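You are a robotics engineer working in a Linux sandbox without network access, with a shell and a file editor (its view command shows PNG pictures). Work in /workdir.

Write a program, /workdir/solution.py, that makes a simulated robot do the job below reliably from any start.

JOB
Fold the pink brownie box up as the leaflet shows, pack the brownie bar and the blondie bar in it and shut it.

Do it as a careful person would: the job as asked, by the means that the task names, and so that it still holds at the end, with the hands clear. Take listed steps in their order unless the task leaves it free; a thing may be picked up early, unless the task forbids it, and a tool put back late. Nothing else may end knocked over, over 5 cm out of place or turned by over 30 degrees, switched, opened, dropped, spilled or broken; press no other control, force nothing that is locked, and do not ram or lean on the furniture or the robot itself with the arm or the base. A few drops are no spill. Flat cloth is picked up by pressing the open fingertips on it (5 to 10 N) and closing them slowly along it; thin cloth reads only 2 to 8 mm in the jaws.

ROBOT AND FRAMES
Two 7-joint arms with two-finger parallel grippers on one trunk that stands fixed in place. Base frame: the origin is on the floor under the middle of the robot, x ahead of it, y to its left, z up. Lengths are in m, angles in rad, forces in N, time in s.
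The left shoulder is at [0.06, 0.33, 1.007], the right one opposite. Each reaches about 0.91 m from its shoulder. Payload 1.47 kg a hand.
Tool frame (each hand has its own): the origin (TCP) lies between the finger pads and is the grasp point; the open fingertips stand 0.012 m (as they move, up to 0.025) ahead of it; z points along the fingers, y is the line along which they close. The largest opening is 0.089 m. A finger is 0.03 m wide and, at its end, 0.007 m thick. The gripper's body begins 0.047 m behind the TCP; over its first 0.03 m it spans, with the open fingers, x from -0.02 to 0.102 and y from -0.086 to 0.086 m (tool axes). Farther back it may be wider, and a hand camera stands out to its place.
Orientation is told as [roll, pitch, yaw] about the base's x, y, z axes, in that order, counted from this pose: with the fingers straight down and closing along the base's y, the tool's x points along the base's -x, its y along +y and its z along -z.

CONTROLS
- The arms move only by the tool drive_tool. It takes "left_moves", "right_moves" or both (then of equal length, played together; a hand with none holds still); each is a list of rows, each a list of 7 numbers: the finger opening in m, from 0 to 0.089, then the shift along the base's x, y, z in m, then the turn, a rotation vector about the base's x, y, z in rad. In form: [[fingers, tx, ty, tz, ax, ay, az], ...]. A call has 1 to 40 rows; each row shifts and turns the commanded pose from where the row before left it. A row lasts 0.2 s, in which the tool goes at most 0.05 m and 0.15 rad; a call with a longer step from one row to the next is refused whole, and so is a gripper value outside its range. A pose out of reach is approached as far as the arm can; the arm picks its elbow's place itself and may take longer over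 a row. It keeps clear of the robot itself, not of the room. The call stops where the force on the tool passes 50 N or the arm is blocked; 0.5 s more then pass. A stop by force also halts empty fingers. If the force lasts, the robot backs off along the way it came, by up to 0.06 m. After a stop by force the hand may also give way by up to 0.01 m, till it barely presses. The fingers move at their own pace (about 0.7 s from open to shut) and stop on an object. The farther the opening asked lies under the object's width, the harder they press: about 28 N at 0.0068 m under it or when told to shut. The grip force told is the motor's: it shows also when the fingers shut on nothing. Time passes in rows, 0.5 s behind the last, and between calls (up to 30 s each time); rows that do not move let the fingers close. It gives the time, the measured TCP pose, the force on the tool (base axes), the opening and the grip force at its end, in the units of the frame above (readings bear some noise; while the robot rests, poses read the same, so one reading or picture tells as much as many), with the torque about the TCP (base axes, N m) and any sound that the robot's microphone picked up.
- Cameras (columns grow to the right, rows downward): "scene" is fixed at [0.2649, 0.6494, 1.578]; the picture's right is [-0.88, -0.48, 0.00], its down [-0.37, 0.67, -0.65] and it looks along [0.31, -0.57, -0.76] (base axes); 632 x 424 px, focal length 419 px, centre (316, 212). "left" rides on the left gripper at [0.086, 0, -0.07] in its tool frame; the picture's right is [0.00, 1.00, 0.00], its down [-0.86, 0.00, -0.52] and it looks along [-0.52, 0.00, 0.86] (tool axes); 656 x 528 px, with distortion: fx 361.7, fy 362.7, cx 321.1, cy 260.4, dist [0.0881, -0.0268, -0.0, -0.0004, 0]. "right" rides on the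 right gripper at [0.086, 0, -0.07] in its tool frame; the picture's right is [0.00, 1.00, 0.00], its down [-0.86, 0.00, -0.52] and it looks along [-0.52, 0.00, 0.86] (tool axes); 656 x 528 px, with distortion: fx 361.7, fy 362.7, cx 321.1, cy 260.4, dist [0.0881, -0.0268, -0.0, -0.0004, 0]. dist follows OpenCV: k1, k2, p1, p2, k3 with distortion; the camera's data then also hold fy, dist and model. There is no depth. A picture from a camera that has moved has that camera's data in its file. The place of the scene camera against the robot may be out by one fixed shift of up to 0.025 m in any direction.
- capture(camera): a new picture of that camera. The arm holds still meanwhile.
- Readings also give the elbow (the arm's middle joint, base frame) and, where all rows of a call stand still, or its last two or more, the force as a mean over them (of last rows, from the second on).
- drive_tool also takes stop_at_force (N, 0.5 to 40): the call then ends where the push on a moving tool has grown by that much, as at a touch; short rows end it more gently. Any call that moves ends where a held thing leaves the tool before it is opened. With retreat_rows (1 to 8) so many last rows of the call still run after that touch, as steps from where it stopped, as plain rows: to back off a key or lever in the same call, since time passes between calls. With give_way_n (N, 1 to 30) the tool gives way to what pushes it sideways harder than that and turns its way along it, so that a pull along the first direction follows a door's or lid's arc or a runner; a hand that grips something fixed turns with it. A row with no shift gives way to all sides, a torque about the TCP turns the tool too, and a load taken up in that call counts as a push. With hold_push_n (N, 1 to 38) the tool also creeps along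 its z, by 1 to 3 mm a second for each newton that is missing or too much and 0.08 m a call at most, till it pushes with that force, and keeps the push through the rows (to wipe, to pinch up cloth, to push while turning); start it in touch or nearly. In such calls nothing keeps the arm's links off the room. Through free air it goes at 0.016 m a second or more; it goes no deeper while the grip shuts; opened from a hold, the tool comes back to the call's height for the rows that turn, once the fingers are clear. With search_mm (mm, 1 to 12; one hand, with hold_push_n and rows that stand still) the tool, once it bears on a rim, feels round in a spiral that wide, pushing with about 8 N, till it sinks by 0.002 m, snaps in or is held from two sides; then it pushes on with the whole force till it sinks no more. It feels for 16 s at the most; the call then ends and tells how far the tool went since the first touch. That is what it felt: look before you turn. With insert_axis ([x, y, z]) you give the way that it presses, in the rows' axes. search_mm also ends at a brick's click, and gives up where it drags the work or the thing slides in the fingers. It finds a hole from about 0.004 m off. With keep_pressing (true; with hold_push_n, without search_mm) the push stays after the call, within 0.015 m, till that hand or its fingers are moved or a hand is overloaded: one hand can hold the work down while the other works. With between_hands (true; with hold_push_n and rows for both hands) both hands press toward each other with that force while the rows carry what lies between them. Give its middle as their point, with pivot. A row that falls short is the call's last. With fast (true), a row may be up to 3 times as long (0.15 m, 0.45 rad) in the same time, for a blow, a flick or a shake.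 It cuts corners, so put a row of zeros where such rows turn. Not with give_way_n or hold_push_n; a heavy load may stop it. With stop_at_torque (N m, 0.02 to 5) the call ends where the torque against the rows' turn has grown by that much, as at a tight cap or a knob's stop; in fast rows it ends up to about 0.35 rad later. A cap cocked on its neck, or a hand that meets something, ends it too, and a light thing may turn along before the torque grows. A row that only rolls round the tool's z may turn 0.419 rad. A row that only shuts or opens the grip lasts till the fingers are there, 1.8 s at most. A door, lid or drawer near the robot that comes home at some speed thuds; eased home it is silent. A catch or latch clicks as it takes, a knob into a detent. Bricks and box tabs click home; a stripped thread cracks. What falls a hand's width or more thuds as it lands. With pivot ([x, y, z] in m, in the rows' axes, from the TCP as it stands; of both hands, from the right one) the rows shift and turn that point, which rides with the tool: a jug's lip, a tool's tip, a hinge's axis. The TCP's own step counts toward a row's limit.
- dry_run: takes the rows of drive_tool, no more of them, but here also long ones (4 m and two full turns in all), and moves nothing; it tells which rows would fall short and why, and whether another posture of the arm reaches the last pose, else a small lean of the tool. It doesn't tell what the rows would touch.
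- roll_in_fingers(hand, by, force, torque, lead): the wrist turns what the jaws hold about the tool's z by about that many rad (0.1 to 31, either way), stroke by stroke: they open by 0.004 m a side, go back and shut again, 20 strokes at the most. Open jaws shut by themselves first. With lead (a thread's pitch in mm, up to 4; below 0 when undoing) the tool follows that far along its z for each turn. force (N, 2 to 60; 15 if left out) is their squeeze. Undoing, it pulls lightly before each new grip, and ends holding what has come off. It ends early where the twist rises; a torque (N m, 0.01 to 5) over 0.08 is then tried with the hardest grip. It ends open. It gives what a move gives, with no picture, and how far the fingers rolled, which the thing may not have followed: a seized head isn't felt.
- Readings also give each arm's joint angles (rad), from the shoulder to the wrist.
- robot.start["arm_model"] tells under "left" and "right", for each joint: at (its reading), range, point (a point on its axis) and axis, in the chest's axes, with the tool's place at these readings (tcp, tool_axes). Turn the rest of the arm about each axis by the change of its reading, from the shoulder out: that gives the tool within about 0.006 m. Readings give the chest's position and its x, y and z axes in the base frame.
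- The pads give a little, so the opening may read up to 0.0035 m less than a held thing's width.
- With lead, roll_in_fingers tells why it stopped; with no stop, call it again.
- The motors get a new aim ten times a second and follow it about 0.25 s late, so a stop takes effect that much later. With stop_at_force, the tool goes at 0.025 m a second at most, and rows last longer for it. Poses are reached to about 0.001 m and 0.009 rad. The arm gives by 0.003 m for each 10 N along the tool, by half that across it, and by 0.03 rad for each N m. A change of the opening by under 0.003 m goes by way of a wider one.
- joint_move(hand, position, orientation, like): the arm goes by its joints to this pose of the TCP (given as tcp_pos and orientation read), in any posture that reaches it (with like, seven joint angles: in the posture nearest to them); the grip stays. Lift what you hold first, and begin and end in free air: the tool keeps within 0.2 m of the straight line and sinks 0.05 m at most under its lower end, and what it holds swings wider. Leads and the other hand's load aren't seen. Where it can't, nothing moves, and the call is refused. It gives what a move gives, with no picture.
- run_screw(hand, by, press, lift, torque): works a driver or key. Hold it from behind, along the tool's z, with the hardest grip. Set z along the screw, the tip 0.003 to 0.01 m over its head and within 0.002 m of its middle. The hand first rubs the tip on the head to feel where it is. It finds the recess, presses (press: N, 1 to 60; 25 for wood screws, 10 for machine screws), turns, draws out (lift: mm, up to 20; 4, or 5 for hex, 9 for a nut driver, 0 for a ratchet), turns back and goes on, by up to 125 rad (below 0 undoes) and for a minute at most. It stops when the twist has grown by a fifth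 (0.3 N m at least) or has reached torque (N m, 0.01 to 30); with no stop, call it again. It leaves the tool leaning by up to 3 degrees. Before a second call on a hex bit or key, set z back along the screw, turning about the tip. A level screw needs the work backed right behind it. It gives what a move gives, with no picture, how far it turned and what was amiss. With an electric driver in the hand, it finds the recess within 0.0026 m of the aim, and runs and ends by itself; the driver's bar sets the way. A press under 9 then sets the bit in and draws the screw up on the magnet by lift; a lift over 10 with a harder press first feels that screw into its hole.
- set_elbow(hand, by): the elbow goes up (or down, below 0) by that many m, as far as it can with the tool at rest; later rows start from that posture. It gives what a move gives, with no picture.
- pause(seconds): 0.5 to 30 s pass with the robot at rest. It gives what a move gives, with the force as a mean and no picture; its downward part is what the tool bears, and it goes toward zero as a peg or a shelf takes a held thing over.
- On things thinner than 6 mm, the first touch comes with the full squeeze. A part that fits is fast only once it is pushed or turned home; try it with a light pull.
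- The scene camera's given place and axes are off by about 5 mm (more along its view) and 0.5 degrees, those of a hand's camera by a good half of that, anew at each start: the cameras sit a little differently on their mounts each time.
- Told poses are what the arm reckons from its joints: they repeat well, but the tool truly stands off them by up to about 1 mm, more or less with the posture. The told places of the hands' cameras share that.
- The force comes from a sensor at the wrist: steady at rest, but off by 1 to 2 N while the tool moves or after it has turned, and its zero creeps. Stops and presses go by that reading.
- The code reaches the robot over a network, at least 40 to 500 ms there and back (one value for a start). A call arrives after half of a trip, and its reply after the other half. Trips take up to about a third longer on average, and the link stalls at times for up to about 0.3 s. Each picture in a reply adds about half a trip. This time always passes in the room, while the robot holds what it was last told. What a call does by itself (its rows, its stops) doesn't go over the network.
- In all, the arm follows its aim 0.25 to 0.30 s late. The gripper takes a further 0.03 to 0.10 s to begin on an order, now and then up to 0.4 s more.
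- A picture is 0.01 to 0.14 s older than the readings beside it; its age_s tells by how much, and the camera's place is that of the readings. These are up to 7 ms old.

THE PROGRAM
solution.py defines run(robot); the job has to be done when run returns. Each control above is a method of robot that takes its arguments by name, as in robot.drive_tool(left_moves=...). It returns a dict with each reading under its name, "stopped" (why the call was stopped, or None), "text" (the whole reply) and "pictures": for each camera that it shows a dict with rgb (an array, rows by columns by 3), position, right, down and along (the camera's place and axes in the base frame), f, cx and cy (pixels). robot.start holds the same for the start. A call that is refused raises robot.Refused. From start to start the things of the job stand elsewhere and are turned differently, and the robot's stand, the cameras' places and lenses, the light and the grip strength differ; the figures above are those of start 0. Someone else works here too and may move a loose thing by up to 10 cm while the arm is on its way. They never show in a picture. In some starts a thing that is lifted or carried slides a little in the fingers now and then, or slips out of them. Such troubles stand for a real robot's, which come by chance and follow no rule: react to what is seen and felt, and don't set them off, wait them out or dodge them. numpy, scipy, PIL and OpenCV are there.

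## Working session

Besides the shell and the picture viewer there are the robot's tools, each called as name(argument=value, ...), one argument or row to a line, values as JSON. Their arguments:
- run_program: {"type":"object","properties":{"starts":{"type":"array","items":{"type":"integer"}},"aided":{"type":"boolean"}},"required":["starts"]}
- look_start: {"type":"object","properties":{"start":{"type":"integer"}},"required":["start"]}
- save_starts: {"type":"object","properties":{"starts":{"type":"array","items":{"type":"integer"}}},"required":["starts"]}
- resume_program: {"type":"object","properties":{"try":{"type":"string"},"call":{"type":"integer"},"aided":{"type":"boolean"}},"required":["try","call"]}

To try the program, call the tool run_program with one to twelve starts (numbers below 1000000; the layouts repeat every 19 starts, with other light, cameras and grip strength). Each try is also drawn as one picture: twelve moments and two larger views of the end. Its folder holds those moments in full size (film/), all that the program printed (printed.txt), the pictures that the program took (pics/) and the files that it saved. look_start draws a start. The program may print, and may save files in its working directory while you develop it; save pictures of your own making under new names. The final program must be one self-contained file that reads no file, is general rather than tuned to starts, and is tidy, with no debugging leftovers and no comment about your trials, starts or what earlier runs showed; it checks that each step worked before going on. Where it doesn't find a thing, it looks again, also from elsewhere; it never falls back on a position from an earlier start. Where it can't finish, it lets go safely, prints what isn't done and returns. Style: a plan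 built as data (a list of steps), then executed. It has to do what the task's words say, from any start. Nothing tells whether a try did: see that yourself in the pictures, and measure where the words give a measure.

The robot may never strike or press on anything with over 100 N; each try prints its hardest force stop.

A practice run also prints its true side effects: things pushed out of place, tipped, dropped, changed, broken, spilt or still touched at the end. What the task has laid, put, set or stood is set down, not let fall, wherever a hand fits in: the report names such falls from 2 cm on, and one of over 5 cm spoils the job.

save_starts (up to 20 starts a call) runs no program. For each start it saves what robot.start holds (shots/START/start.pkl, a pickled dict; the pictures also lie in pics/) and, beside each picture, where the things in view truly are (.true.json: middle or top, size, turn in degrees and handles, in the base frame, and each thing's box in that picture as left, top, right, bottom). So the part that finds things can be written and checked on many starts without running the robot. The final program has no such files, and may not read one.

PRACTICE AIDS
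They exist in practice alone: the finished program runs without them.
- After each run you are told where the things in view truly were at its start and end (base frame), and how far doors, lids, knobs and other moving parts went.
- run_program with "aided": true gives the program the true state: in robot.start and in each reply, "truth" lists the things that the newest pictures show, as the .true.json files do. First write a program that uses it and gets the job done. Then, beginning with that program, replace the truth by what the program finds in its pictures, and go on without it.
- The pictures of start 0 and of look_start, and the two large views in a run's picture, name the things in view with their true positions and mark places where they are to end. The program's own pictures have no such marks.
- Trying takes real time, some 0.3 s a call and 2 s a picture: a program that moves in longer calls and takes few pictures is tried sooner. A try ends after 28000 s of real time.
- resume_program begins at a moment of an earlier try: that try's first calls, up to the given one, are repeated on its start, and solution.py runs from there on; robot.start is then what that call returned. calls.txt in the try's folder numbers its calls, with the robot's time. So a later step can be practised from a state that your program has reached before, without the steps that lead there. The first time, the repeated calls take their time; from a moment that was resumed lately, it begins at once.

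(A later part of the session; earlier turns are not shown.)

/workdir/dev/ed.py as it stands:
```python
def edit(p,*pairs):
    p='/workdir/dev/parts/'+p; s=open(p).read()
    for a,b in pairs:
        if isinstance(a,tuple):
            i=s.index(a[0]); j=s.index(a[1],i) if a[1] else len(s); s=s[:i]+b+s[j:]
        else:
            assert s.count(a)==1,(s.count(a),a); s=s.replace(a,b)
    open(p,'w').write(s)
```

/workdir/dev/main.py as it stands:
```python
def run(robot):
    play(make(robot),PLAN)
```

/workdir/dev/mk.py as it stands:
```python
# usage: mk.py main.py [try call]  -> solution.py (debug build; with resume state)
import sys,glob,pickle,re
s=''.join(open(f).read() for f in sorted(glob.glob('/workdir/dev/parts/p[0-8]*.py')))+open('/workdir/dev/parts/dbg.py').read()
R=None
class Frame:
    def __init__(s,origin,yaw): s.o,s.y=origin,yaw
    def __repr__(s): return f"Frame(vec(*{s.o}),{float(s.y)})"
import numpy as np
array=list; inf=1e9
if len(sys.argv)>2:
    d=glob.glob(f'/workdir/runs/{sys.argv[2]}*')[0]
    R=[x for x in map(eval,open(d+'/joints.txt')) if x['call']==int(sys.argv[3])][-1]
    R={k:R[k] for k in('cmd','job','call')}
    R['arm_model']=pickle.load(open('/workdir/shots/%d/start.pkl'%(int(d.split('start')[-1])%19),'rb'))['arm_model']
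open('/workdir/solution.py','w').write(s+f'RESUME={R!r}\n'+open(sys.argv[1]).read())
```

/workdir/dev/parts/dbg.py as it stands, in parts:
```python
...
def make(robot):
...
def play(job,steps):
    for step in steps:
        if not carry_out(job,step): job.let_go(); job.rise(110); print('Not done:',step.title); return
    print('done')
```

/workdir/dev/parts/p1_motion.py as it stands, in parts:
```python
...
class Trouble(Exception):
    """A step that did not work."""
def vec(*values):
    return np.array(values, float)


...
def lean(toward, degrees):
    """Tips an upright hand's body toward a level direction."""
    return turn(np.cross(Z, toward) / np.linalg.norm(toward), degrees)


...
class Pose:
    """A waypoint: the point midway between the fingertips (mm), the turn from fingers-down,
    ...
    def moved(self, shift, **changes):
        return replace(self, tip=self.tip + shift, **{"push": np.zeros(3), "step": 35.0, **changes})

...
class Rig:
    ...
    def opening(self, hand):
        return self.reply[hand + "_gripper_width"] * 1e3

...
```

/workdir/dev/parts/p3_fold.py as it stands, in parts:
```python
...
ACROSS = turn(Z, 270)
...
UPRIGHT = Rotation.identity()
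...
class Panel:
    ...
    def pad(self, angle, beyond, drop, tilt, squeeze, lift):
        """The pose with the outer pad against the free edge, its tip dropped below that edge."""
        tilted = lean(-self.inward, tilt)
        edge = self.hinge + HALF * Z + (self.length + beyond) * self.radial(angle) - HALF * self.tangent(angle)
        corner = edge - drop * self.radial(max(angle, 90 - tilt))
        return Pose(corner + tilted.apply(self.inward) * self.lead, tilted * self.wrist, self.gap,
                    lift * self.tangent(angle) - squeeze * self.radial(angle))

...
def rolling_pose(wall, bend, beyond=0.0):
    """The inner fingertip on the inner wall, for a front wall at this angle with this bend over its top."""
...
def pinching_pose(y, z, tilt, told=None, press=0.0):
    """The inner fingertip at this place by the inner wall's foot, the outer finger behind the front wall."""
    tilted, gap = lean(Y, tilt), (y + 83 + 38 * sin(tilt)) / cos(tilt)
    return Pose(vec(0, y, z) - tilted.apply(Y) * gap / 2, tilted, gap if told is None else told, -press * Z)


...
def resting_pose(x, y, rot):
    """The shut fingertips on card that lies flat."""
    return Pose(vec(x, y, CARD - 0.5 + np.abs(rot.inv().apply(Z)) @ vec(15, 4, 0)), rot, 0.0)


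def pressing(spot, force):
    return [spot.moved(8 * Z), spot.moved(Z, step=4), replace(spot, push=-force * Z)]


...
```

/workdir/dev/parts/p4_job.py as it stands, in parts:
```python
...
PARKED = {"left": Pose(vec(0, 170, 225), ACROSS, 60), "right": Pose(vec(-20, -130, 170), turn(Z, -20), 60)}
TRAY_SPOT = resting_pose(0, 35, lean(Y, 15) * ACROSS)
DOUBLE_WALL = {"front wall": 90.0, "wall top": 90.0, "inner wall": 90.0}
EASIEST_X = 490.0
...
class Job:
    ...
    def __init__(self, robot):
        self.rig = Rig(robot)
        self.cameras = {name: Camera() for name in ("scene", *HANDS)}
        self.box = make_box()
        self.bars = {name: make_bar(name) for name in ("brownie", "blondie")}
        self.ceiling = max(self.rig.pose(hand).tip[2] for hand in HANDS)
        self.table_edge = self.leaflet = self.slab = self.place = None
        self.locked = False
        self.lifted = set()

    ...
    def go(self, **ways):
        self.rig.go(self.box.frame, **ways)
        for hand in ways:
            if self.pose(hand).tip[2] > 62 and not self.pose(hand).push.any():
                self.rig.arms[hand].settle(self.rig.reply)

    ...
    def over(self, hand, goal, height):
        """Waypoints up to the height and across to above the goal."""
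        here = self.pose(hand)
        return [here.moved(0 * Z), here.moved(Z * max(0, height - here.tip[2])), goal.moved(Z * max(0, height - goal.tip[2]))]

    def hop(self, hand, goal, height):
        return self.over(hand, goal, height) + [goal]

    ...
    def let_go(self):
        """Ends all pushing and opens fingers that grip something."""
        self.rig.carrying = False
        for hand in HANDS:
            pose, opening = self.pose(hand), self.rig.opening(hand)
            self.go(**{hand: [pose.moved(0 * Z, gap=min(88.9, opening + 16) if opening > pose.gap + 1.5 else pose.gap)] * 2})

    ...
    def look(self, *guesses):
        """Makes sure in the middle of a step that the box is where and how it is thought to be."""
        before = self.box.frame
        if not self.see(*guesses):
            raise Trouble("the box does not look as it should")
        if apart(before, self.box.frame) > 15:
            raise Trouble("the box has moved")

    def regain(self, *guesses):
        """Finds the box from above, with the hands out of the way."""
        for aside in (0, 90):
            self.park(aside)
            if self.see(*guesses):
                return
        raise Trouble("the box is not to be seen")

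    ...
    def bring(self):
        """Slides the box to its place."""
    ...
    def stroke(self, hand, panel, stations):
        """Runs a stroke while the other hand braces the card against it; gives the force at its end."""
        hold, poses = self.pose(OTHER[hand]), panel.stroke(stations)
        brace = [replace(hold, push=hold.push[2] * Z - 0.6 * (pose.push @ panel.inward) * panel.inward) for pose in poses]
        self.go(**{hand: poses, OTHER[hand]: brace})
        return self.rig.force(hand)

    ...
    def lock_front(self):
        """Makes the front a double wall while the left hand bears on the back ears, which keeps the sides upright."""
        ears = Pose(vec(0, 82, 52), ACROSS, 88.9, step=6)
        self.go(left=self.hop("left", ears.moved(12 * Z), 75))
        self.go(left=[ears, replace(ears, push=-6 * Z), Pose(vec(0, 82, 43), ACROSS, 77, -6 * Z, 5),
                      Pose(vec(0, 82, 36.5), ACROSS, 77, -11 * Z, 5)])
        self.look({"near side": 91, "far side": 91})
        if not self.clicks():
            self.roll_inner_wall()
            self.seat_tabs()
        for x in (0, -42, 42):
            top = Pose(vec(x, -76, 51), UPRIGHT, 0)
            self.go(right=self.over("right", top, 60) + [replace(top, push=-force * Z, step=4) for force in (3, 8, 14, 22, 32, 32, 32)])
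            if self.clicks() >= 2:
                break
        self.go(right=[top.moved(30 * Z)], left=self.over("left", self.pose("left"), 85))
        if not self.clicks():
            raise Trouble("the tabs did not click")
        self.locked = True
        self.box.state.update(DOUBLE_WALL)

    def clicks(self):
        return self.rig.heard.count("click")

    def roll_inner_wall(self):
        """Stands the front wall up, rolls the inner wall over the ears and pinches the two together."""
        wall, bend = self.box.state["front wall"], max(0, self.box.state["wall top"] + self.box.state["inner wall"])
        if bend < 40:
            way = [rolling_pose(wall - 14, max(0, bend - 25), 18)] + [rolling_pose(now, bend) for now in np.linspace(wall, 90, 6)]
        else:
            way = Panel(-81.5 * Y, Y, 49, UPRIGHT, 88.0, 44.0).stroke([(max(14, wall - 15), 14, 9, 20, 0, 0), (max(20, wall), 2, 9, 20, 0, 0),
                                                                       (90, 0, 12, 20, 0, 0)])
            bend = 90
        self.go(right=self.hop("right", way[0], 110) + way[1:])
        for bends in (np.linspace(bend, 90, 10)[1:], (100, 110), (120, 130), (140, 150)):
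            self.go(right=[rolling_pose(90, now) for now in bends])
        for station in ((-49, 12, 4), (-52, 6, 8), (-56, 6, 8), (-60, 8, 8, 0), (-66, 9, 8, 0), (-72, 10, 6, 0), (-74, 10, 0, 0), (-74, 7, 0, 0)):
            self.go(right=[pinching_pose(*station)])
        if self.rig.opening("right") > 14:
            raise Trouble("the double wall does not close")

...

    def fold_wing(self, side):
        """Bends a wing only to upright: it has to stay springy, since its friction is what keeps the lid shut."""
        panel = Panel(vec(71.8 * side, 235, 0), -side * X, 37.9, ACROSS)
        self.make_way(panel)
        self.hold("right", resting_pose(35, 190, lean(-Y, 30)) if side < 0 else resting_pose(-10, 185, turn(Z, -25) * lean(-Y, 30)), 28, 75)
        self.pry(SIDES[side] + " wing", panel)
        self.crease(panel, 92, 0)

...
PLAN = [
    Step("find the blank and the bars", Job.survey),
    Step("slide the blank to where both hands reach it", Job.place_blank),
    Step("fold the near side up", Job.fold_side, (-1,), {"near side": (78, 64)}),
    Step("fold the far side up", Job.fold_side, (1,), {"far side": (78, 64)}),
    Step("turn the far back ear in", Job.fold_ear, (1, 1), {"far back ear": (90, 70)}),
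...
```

```bash
cd /workdir; cut -c1-170 runs/046*/log.txt
```

```text
263 #164 run l[-0 35.4 6]g0 F[-2 0 11] LS=88 RS=87 LFE=90 LBE=90 RBE=93 FW=89 WT=70 IW=76
264 #165 run r[-0.7 -65.7 11]g42 F[1 -0 0] lF[-3 2 12] LS=86 FW=88 WT=60
266 #166 run r[-0.7 -69.5 8.8]g40 F[1 -1 0] lF[-3 2 12] WT=55 IW=89
267 #167 run r[-0.7 -71.3 8.6]g35 F[-0 -0 0] lF[-3 2 12] WT=53 IW=99
268 #168 run r[0.4 -76.6 9.3]g18 F[-1 -8 2] lF[-2 6 13] FW=90 WT=59 IW=115
269 #169 run r[0.8 -77.1 11.3]g13 F[0 -2 1] lF[-2 5 12] LS=88 IW=119
270 #170 run r[-0.8 -77.1 11.2]g11 F[0 3 0] lF[-2 4 12]
272 #171 run r[-1.2 -77.6 8.4]g9 F[1 2 0] lF[-1 2 11]
272 #172 run r[-1.2 -77.6 8.4]g9 F[-1 -0 4] lF[-1 2 11]
273 #173 run r[-1.2 -77.6 8.4]g9 F[-2 0 12] lF[-1 2 10]
274 #174 run r[-1.1 -78.5 8]g11 F[-3 -2 14] lF[-0 2 10] WT=61
276 #175 run r[-0.9 -79.8 6.8]g14 F[-2 -2 14] lF[-1 2 10]
277 #176 run r[-0.9 -77 7.9]g24 F[-1 2 -0] lF[-1 2 10] WT=58 IW=110
```

```bash
cd /workdir/dev; cat > e1.py <<'E'
from ed import edit
edit('p4_job.py',
('''        ears = Pose(vec(0, 82, 52), ACROSS, 88.9, step=6)
        self.go(left=self.hop("left", ears.moved(12 * Z), 75))
        self.go(left=[ears, replace(ears, push=-6 * Z), Pose(vec(0, 82, 43), ACROSS, 77, -6 * Z, 5),
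                      Pose(vec(0, 82, 36.5), ACROSS, 77, -11 * Z, 5)])
        self.look({"near side": 91, "far side": 91})
        if not self.clicks():
''','''        if not self.clicks():
            self.press_ears()
'''),
('''Makes the front a double wall while the left hand bears on the back ears, which keeps the sides upright.''','''Makes the front a double wall round the ears and presses its tabs home.'''),
('''    def roll_inner_wall(self):
        """Stands the front wall up, rolls the inner wall over the ears and pinches the two together."""
''','''    def press_ears(self):
        """Bears on the back ears, which brings the sides upright and the front ears down under the wall's top."""
        ears = Pose(vec(0, 82, 52), ACROSS, 88.9, step=6)
        self.go(left=self.hop("left", ears.moved(12 * Z), 75))
        self.go(left=[ears, replace(ears, push=-6 * Z), Pose(vec(0, 82, 43), ACROSS, 77, -6 * Z, 5),
                      Pose(vec(0, 82, 36.5), ACROSS, 77, -11 * Z, 5)])
        self.look({"near side": 91, "far side": 91})

    def roll_inner_wall(self):
        """Stands the front wall up and rolls the inner wall over the ears. The wall's top has to take a full crease,
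        so the sides are let out of its way in time, and an inner wall that is bent already is pushed close to its hinge."""
'''),
("        if bend < 40:\n","        inset = 0 if bend < 40 else -26\n        if not inset:\n"),
(("        for bends in (np.linspace(bend, 90, 10)[1:]","    def fold_wing"),'''        self.go(right=[rolling_pose(90, 100, inset)] if inset else [rolling_pose(90, now) for now in np.linspace(bend, 90, 10)[1:]])
        self.go(left=[Pose(vec(0, 82, 49), ACROSS, 77, step=6)])
        for bends in ((100, 110), (120, 130), (140,) + (150,) * 15):
            self.go(right=[rolling_pose(90, now, inset) for now in bends])
        self.go(right=[replace(rolling_pose(90, 150), step=6)])

    def seat_tabs(self):
        """Pinches the double wall shut, then rocks it while pressing down, which draws the tabs into their slots."""
        for station in ((-49, 12, 4), (-52, 6, 8), (-56, 6, 8), (-60, 8, 8, 0), (-66, 9, 8, 0), (-72, 10, 6, 0), (-74, 10, 0, 0), (-74, 7, 0, 0)):
            self.go(right=[pinching_pose(*station)])
        closed = self.rig.opening("right") < 14
        for station in ((7, 0, 0, 10), (6, 6, 0, 12), (5, 10, 0, 12)) if closed else ():
            self.go(right=[pinching_pose(-74, *station)])
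        self.go(right=[Pose(vec(0, -78, 9), UPRIGHT, 24), Pose(vec(0, -86, 12), UPRIGHT, 60)])
        self.go(right=[Pose(vec(0, -86, 75), UPRIGHT, 60)])
        self.look(DOUBLE_WALL, {"front wall": 54, "wall top": 50, "inner wall": 70})
        if self.box.state["front wall"] < 78 and not self.clicks():
            raise Trouble("the tabs did not find their slots")

'''),
('TRAY_SPOT = resting_pose(0, 35, lean(Y, 15) * ACROSS)\n','TRAY_SPOT = resting_pose(0, 35, lean(Y, 15) * ACROSS)\n'),
)
E
python3 e1.py; cat > m1.py <<'E'
def run(robot):
    job=make(robot)
    job.go(right=[Pose(vec(0, -70, 20), UPRIGHT, 60),Pose(vec(0, -80, 22), UPRIGHT, 80)])
    job.let_go(); job.regain({"front wall": 54, "wall top": 40, "inner wall": 50}); job.bring()
    play(job,PLAN[9:10])
ATTEMPTS=2
E
python3 mk.py m1.py 044_start10 163
cat > lk.sh <<'E'
# lk.sh run : compact lock log
awk '/^STEP 9/{p=1} /^STEP 10/{exit} p{print}' /workdir/runs/$1/log.txt | sed 's/^[0-9]* #[0-9]* [a-z_]* //; s/lF\[[^]]*\]//; s/ [LR]BE=[0-9]*//g; s/ BW=[-0-9]*//; s/r\[[^ ]* [^ ]* /z/; s/F\[[^ ]* [^ ]* /F/g; s/l\[[^]]*\]g[0-9]*/L/; s/SEE.*ERR/E/; s/\[(.*//' | tr -d "]'" | tr -s ' ' | tr '\n' '|'; echo
E
```

```text
(no output)
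```

resume_program(
  try="044_start10",
  call=163,
  aided=true,
)

```text
start 10: the program ran to its end; ended at 398 s after 119 calls; force stops 0; side effects: none; picture: runs/047_start10/film.png
truly, at the start (base frame, m): pink brownie box middle [0.577, 0.106, 0.785], turned 26.0 degrees; brownie bar middle [0.671, -0.231, 0.8], turned 92.0 degrees; pink brownie box inside top [0.576, 0.107, 0.787], turned 26.0 degrees; blondie bar middle [0.581, -0.234, 0.8], turned 92.0 degrees; pink brownie box left back ear middle [0.441, 0.157, 0.785], turned to 0.0 degrees (shut 90.0, open 0.0); pink brownie box left side middle [0.486, 0.062, 0.785], turned to -0.0 degrees (shut 90.0, open 0.0); pink brownie box back wall middle [0.531, 0.201, 0.785], turned to -0.0 degrees (shut 90.0, open 0.0); pink brownie box left lid wing middle [0.405, 0.255, 0.785], turned to 0.0 degrees (shut 90.0, open 0.0); pink brownie box lid middle [0.488, 0.292, 0.785], turned to -0.0 degrees (shut 90.0, open 0.0); pink brownie box left front ear middle [0.533, -0.035, 0.785], turned to -0.0 degrees (shut 90.0, open 0.0); pink brownie box right back ear middle [0.622, 0.244, 0.785], turned to 0.0 degrees (shut 90.0, open 0.0); pink brownie box front wall middle [0.623, 0.01, 0.785], turned to -0.0 degrees (shut 90.0, open 0.0); pink brownie box right side middle [0.668, 0.149, 0.785], turned to -0.0 degrees (shut 90.0, open 0.0); pink brownie box right lid wing middle [0.568, 0.333, 0.785], turned to 0.0 degrees (shut 90.0, open 0.0); pink brownie box lid flap middle [0.447, 0.378, 0.785], turned to 0.0 degrees (shut 90.0, open 0.0); pink brownie box wall top middle [0.634, -0.015, 0.785], turned to -0.0 degrees (shut 90.0, open 0.0)
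truly, at the end (base frame, m): pink brownie box middle [0.493, 0.143, 0.785], turned -7.0 degrees; brownie bar middle [0.671, -0.231, 0.8], turned 92.0 degrees; pink brownie box inside top [0.493, 0.145, 0.787], turned -7.0 degrees; blondie bar middle [0.581, -0.234, 0.8], turned 92.0 degrees; pink brownie box inner wall middle [0.482, 0.054, 0.839], turned to 69.1 degrees (shut 90.0, open 0.0); pink brownie box wall top middle [0.479, 0.033, 0.827], turned to 36.4 degrees (shut 90.0, open 0.0); pink brownie box right back ear middle [0.557, 0.215, 0.814], turned to 88.3 degrees (shut 90.0, open 0.0); pink brownie box left back ear middle [0.448, 0.229, 0.814], turned to 86.8 degrees (shut 90.0, open 0.0); pink brownie box front wall middle [0.481, 0.047, 0.804], turned to 52.2 degrees (shut 90.0, open 0.0); pink brownie box right front ear middle [0.536, 0.058, 0.814], turned to 88.4 degrees (shut 90.0, open 0.0); pink brownie box left front ear middle [0.431, 0.071, 0.814], turned to 88.3 degrees (shut 90.0, open 0.0); pink brownie box back wall middle [0.505, 0.248, 0.785], turned to 0.0 degrees (shut 90.0, open 0.0); pink brownie box right side middle [0.573, 0.133, 0.809], turned to 78.5 degrees (shut 90.0, open 0.0); pink brownie box left side middle [0.412, 0.153, 0.809], turned to 78.9 degrees (shut 90.0, open 0.0); pink brownie box lid middle [0.517, 0.348, 0.785], turned to -0.0 degrees (shut 90.0, open 0.0); pink brownie box right lid wing middle [0.608, 0.34, 0.785], turned to 0.3 degrees (shut 90.0, open 0.0)
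truly, parts that move: pink brownie box left back ear turns from 90 (shut) to 0 (open) degrees: 0 at the start, 0 to 111.9 on the way, 86.8 at the end; pink brownie box left side turns from 90 (shut) to 0 (open) degrees: -0 at the start, -0 to 92 on the way, 78.9 at the end; pink brownie box back wall turns from 90 (shut) to 0 (open) degrees: -0 at the start, -1.3 to 4 on the way, 0 at the end; pink brownie box left lid wing turns from 90 (shut) to 0 (open) degrees: 0 at the start, 0 to 0.5 on the way, 0.5 at the end; pink brownie box lid turns from 90 (shut) to 0 (open) degrees: -0 at the start, -0.6 to 0.4 on the way, -0 at the end; pink brownie box left front ear turns from 90 (shut) to 0 (open) degrees: -0 at the start, -0 to 104.7 on the way, 88.3 at the end; pink brownie box right back ear turns from 90 (shut) to 0 (open) degrees: 0 at the start, 0 to 113.6 on the way, 88.3 at the end; pink brownie box front wall turns from 90 (shut) to 0 (open) degrees: -0 at the start, -0 to 90.5 on the way, 52.2 at the end
roll the inner wall over and lock it: the box has moved
roll the inner wall over and lock it: the tabs did not find their slots
Not done: roll the inner wall over and lock it
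```

```bash
cd /workdir; sh dev/lk.sh 047_start10
```

```text
STEP 9 roll the inner wall over and lock it|L F3|L F10 LS=92 RS=92| E[-0.2 1.1 0.2-0.7 {near side: 93, far side: 91} |z54.3g88 F1 FW=90 IW=37|z48g48 F-1 tilt3 FW=57 WT=16 IW=96|L F2 tilt4 LS=88 RS=88 FW=52 IW=99|z46.5g47 F0 tilt4 WT=20|z40.1g47 F0 tilt2 LS=90 RS=90 LFE=96 RFE=96 FW=56 WT=22|z39g47 F3 tilt2 LFE=102 RFE=104 FW=60|z31.5g47 F26 LFE=105 RFE=106 WT=24 IW=97|z27.9g47 F21 WT=30 IW=92|z26g47 F25 WT=35 IW=87|z25.8g47 F25 LFE=102 RFE=103|z25.1g47 F20 LFE=96 RFE=97|z24.9g47 F17 LFE=89 RFE=90 FW=58|z24.4g47 F16 RFE=88 FW=56|z22.5g47 F18 LFE=87 FW=48 WT=39 IW=84|z22.1g46 F22|z11.6g60 F0 LS=79 RS=78 LFE=84 RFE=85 FW=40 WT=36 IW=58|z73.5g60 F-0| E[-0.6 0.9 0.2-0.5 {front wall: 40, wall top: 32, inner wall: 62} |TROUBLE the box has moved|L F-2|z76g60 F0|L F-1 z110.8g60 F0|z168.7g60 F0|L F-2| E[-0.1 0.5 0.2-0.3 {front wall: 38, wall top: 45, inner wall: 51} |L F-2 z100.6g0 F0| E[-0.6 0.4 0.2-0.4 {} |L F11 z1.8g0 F11|L F10 z1.9g0 F9|L F-1 z110g0 F0| E[-0.3 0.2 0.2-0.5 {} |L F0|L F12 LS=92 RS=92 LFE=88 RFE=88| E[-0.1 0.4 0.2-0.5 {near side: 92, far side: 91} |z54.2g88 F2 FW=90|z47.3g25 F-0 FW=82 WT=42 IW=68|L F1 LS=84 RS=84 FW=78|z47.9g24 F5 WT=39 IW=72|z44.6g22 F7 LS=87 RS=87 FW=81 WT=42 IW=81|z42.1g18 F6 LS=89 RS=89 FW=84 IW=94|z14.7g30 F2 LS=87 RS=87 FW=88 WT=58 IW=92|z13.7g37 F0 WT=53|z9.8g37 F2 IW=95|z9.1g34 F0 IW=100|z11.3g12 F6 tilt3 LFE=90 RFE=90 FW=90 WT=61 IW=119|z14.1g10 F4 tilt4|z12.2g10 F3 tilt3|z7.8g9 F-2|z6.6g9 F-2|z2.8g9 F3|z3.8g10 F7|z5.4g12 F9|z12.7g60 F0 LFE=88 RFE=88 FW=62 WT=36 IW=69|z75g60 F0 LS=84 FW=52| E[-0.3 0.8 0.2-0.6 {front wall: 42, wall top: 61, inner wall: 92} |TROUBLE the tabs did not find their slots|L F1|z75.5g60 F0|L F-1 z110.6g60 F0 LS=79 RS=78|TROUBLE GAVE UP|
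```

```bash
cd /workdir/dev; cat > e1.py <<'E'
from ed import edit
edit('p4_job.py',
("        self.locked = False\n","        self.rolled = self.locked = False\n"),
(('        wall, bend = self.box.state["front wall"]',"    def seat_tabs"),'''        wall, bend = self.box.state["front wall"], np.clip(self.box.state["wall top"] + self.box.state["inner wall"], 0, 70)
        if self.rolled:
            front = Panel(-81.5 * Y, Y, 49, UPRIGHT, 88.0, 44.0)
            way = front.stroke([(max(14, wall - 15), 14, 9, 20, 0, 0), (max(20, wall), 2, 9, 20, 0, 0), (90, 0, 9, 30, 0, 0)])
            way += [replace(front, gap=56.0, lead=28.0).pad(90, 0, 9, 30, 0, 0), rolling_pose(90, 100), rolling_pose(90, 125)]
        else:
            way = [rolling_pose(wall - 14, max(0, bend - 25), 18)] + [rolling_pose(now, bend) for now in np.linspace(wall, 90, 6)]
            way += [rolling_pose(90, now) for now in np.linspace(bend, 90, 10)]
        self.go(right=self.hop("right", way[0], 110) + way[1:])
        self.go(left=self.over("left", TRAY_SPOT, 64) + pressing(TRAY_SPOT, 12))
        for bends in ((110, 120, 130), (140,) + (150,) * 15):
            self.go(right=[rolling_pose(90, now, -26 * self.rolled) for now in bends])
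        self.go(right=[replace(rolling_pose(90, 150), step=6)])
        self.rolled = True

'''))
E
python3 e1.py; cat > m1.py <<'E'
def run(robot):
    job=make(robot); job.rolled=True
    job.go(right=[pinching_pose(*s) for s in ((-52, 6, 8), (-56, 6, 8), (-60, 8, 8, 0), (-66, 9, 8, 0), (-72, 10, 6, 0), (-74, 10, 0, 0), (-74, 7, 0, 0)) for _ in range(4)])
    job.go(right=[Pose(vec(0, -78, 9), UPRIGHT, 24), Pose(vec(0, -86, 12), UPRIGHT, 60)])
    job.let_go(); job.regain({"front wall": 54, "wall top": 40, "inner wall": 70}); job.bring()
    play(job,PLAN[9:10])
ATTEMPTS=1
E
python3 mk.py m1.py 044_start10 163
```

```text
(no output)
```

resume_program(
  try="044_start10",
  call=163,
  aided=true,
)

```text
start 10: the program ran to its end; ended at 342 s after 61 calls; force stops 0; side effects: none; picture: runs/048_start10/film.png
truly, at the start (base frame, m): pink brownie box middle [0.577, 0.106, 0.785], turned 26.0 degrees; brownie bar middle [0.671, -0.231, 0.8], turned 92.0 degrees; pink brownie box inside top [0.576, 0.107, 0.787], turned 26.0 degrees; blondie bar middle [0.581, -0.234, 0.8], turned 92.0 degrees; pink brownie box left back ear middle [0.441, 0.157, 0.785], turned to 0.0 degrees (shut 90.0, open 0.0); pink brownie box left side middle [0.486, 0.062, 0.785], turned to -0.0 degrees (shut 90.0, open 0.0); pink brownie box back wall middle [0.531, 0.201, 0.785], turned to -0.0 degrees (shut 90.0, open 0.0); pink brownie box left lid wing middle [0.405, 0.255, 0.785], turned to 0.0 degrees (shut 90.0, open 0.0); pink brownie box lid middle [0.488, 0.292, 0.785], turned to -0.0 degrees (shut 90.0, open 0.0); pink brownie box left front ear middle [0.533, -0.035, 0.785], turned to -0.0 degrees (shut 90.0, open 0.0); pink brownie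 box right back ear middle [0.622, 0.244, 0.785], turned to 0.0 degrees (shut 90.0, open 0.0); pink brownie box front wall middle [0.623, 0.01, 0.785], turned to -0.0 degrees (shut 90.0, open 0.0); pink brownie box right side middle [0.668, 0.149, 0.785], turned to -0.0 degrees (shut 90.0, open 0.0); pink brownie box right lid wing middle [0.568, 0.333, 0.785], turned to 0.0 degrees (shut 90.0, open 0.0); pink brownie box lid flap middle [0.447, 0.378, 0.785], turned to 0.0 degrees (shut 90.0, open 0.0); pink brownie box wall top middle [0.634, -0.015, 0.785], turned to -0.0 degrees (shut 90.0, open 0.0)
truly, at the end (base frame, m): pink brownie box middle [0.497, 0.149, 0.785], turned -6.0 degrees; brownie bar middle [0.671, -0.231, 0.8], turned 92.0 degrees; pink brownie box inside top [0.497, 0.151, 0.787], turned -6.0 degrees; blondie bar middle [0.581, -0.234, 0.8], turned 92.0 degrees; pink brownie box inner wall middle [0.488, 0.058, 0.84], turned to 71.7 degrees (shut 90.0, open 0.0); pink brownie box wall top middle [0.486, 0.038, 0.826], turned to 29.4 degrees (shut 90.0, open 0.0); pink brownie box front wall middle [0.487, 0.053, 0.804], turned to 52.0 degrees (shut 90.0, open 0.0); pink brownie box right front ear middle [0.542, 0.064, 0.814], turned to 86.8 degrees (shut 90.0, open 0.0); pink brownie box left front ear middle [0.437, 0.075, 0.814], turned to 87.2 degrees (shut 90.0, open 0.0); pink brownie box right back ear middle [0.559, 0.22, 0.814], turned to 93.1 degrees (shut 90.0, open 0.0); pink brownie box left back ear middle [0.45, 0.232, 0.814], turned to 90.3 degrees (shut 90.0, open 0.0); pink brownie box left side middle [0.416, 0.157, 0.809], turned to 78.9 degrees (shut 90.0, open 0.0); pink brownie box right side middle [0.578, 0.141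, 0.809], turned to 78.4 degrees (shut 90.0, open 0.0); pink brownie box back wall middle [0.507, 0.254, 0.785], turned to 0.0 degrees (shut 90.0, open 0.0); pink brownie box lid middle [0.517, 0.354, 0.785], turned to -0.0 degrees (shut 90.0, open 0.0); pink brownie box left lid wing middle [0.427, 0.366, 0.785], turned to 0.3 degrees (shut 90.0, open 0.0)
truly, parts that move: pink brownie box left back ear turns from 90 (shut) to 0 (open) degrees: 0 at the start, 0 to 97.9 on the way, 90.3 at the end; pink brownie box left side turns from 90 (shut) to 0 (open) degrees: -0 at the start, -0 to 92 on the way, 78.9 at the end; pink brownie box back wall turns from 90 (shut) to 0 (open) degrees: -0 at the start, -0 to 6.4 on the way, 0 at the end; pink brownie box left lid wing turns from 90 (shut) to 0 (open) degrees: 0 at the start, 0 to 0.4 on the way, 0.3 at the end; pink brownie box lid turns from 90 (shut) to 0 (open) degrees: -0 at the start, -0.1 to -0 on the way, -0 at the end; pink brownie box left front ear turns from 90 (shut) to 0 (open) degrees: -0 at the start, -0 to 91 on the way, 87.2 at the end; pink brownie box right back ear turns from 90 (shut) to 0 (open) degrees: 0 at the start, 0 to 98.4 on the way, 93.1 at the end; pink brownie box front wall turns from 90 (shut) to 0 (open) degrees: -0 at the start, -0 to 90.7 on the way, 52 at the end
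roll the inner wall over and lock it: the tabs did not find their slots
Not done: roll the inner wall over and lock it
```

```bash
cd /workdir; sh dev/lk.sh 048_start10
```

```text
STEP 9 roll the inner wall over and lock it|L F2|L F10 LS=92 RS=92| E[-0.3 0.5 0.2-0.4 {near side: 88, far side: 91} |z24.4g41 F2 RFE=90 FW=82 WT=48 IW=84|L F12 LS=89 RS=89 RFE=89 FW=75 WT=36 IW=88|z42g43 F-4 tilt6 FW=72 WT=9 IW=112|z39.2g43 F-5 tilt5 FW=75 WT=6 IW=116|z17.9g40 F3 LS=92 RS=92 RFE=91 FW=83 IW=124|z13.9g40 F-2 LS=87 RS=86 RFE=89 FW=87 WT=22 IW=114|z10.9g38 F1 FW=89 WT=27|z8.8g37 F-3 WT=29 IW=116|z9.9g28 F-2 tilt2 WT=36 IW=121|z11.1g12 F0 tilt3 FW=91 WT=54 IW=124|z12.2g10 F-1 tilt3 WT=58 IW=121|z7.1g10 F-6 |z5.4g10 F-4 |z3.3g9 F3 WT=60|z3.3g11 F6 IW=119|z3.2g13 F6 |z13.3g60 F0 FW=88 WT=45 IW=107|z73.9g60 F0 LS=79 RS=78 LFE=87 RFE=87 FW=52 WT=30 IW=72| E[-0.3 0. 0.2-0.4 {front wall: 52, wall top: 29, inner wall: 71} |TROUBLE the tabs did not find their slots|L F1|z74.1g60 F0|L F-1 z109.8g60 F1|TROUBLE GAVE UP|
```

```bash
cd /workdir/dev; python3 mk.py main.py
```

```text
(no output)
```

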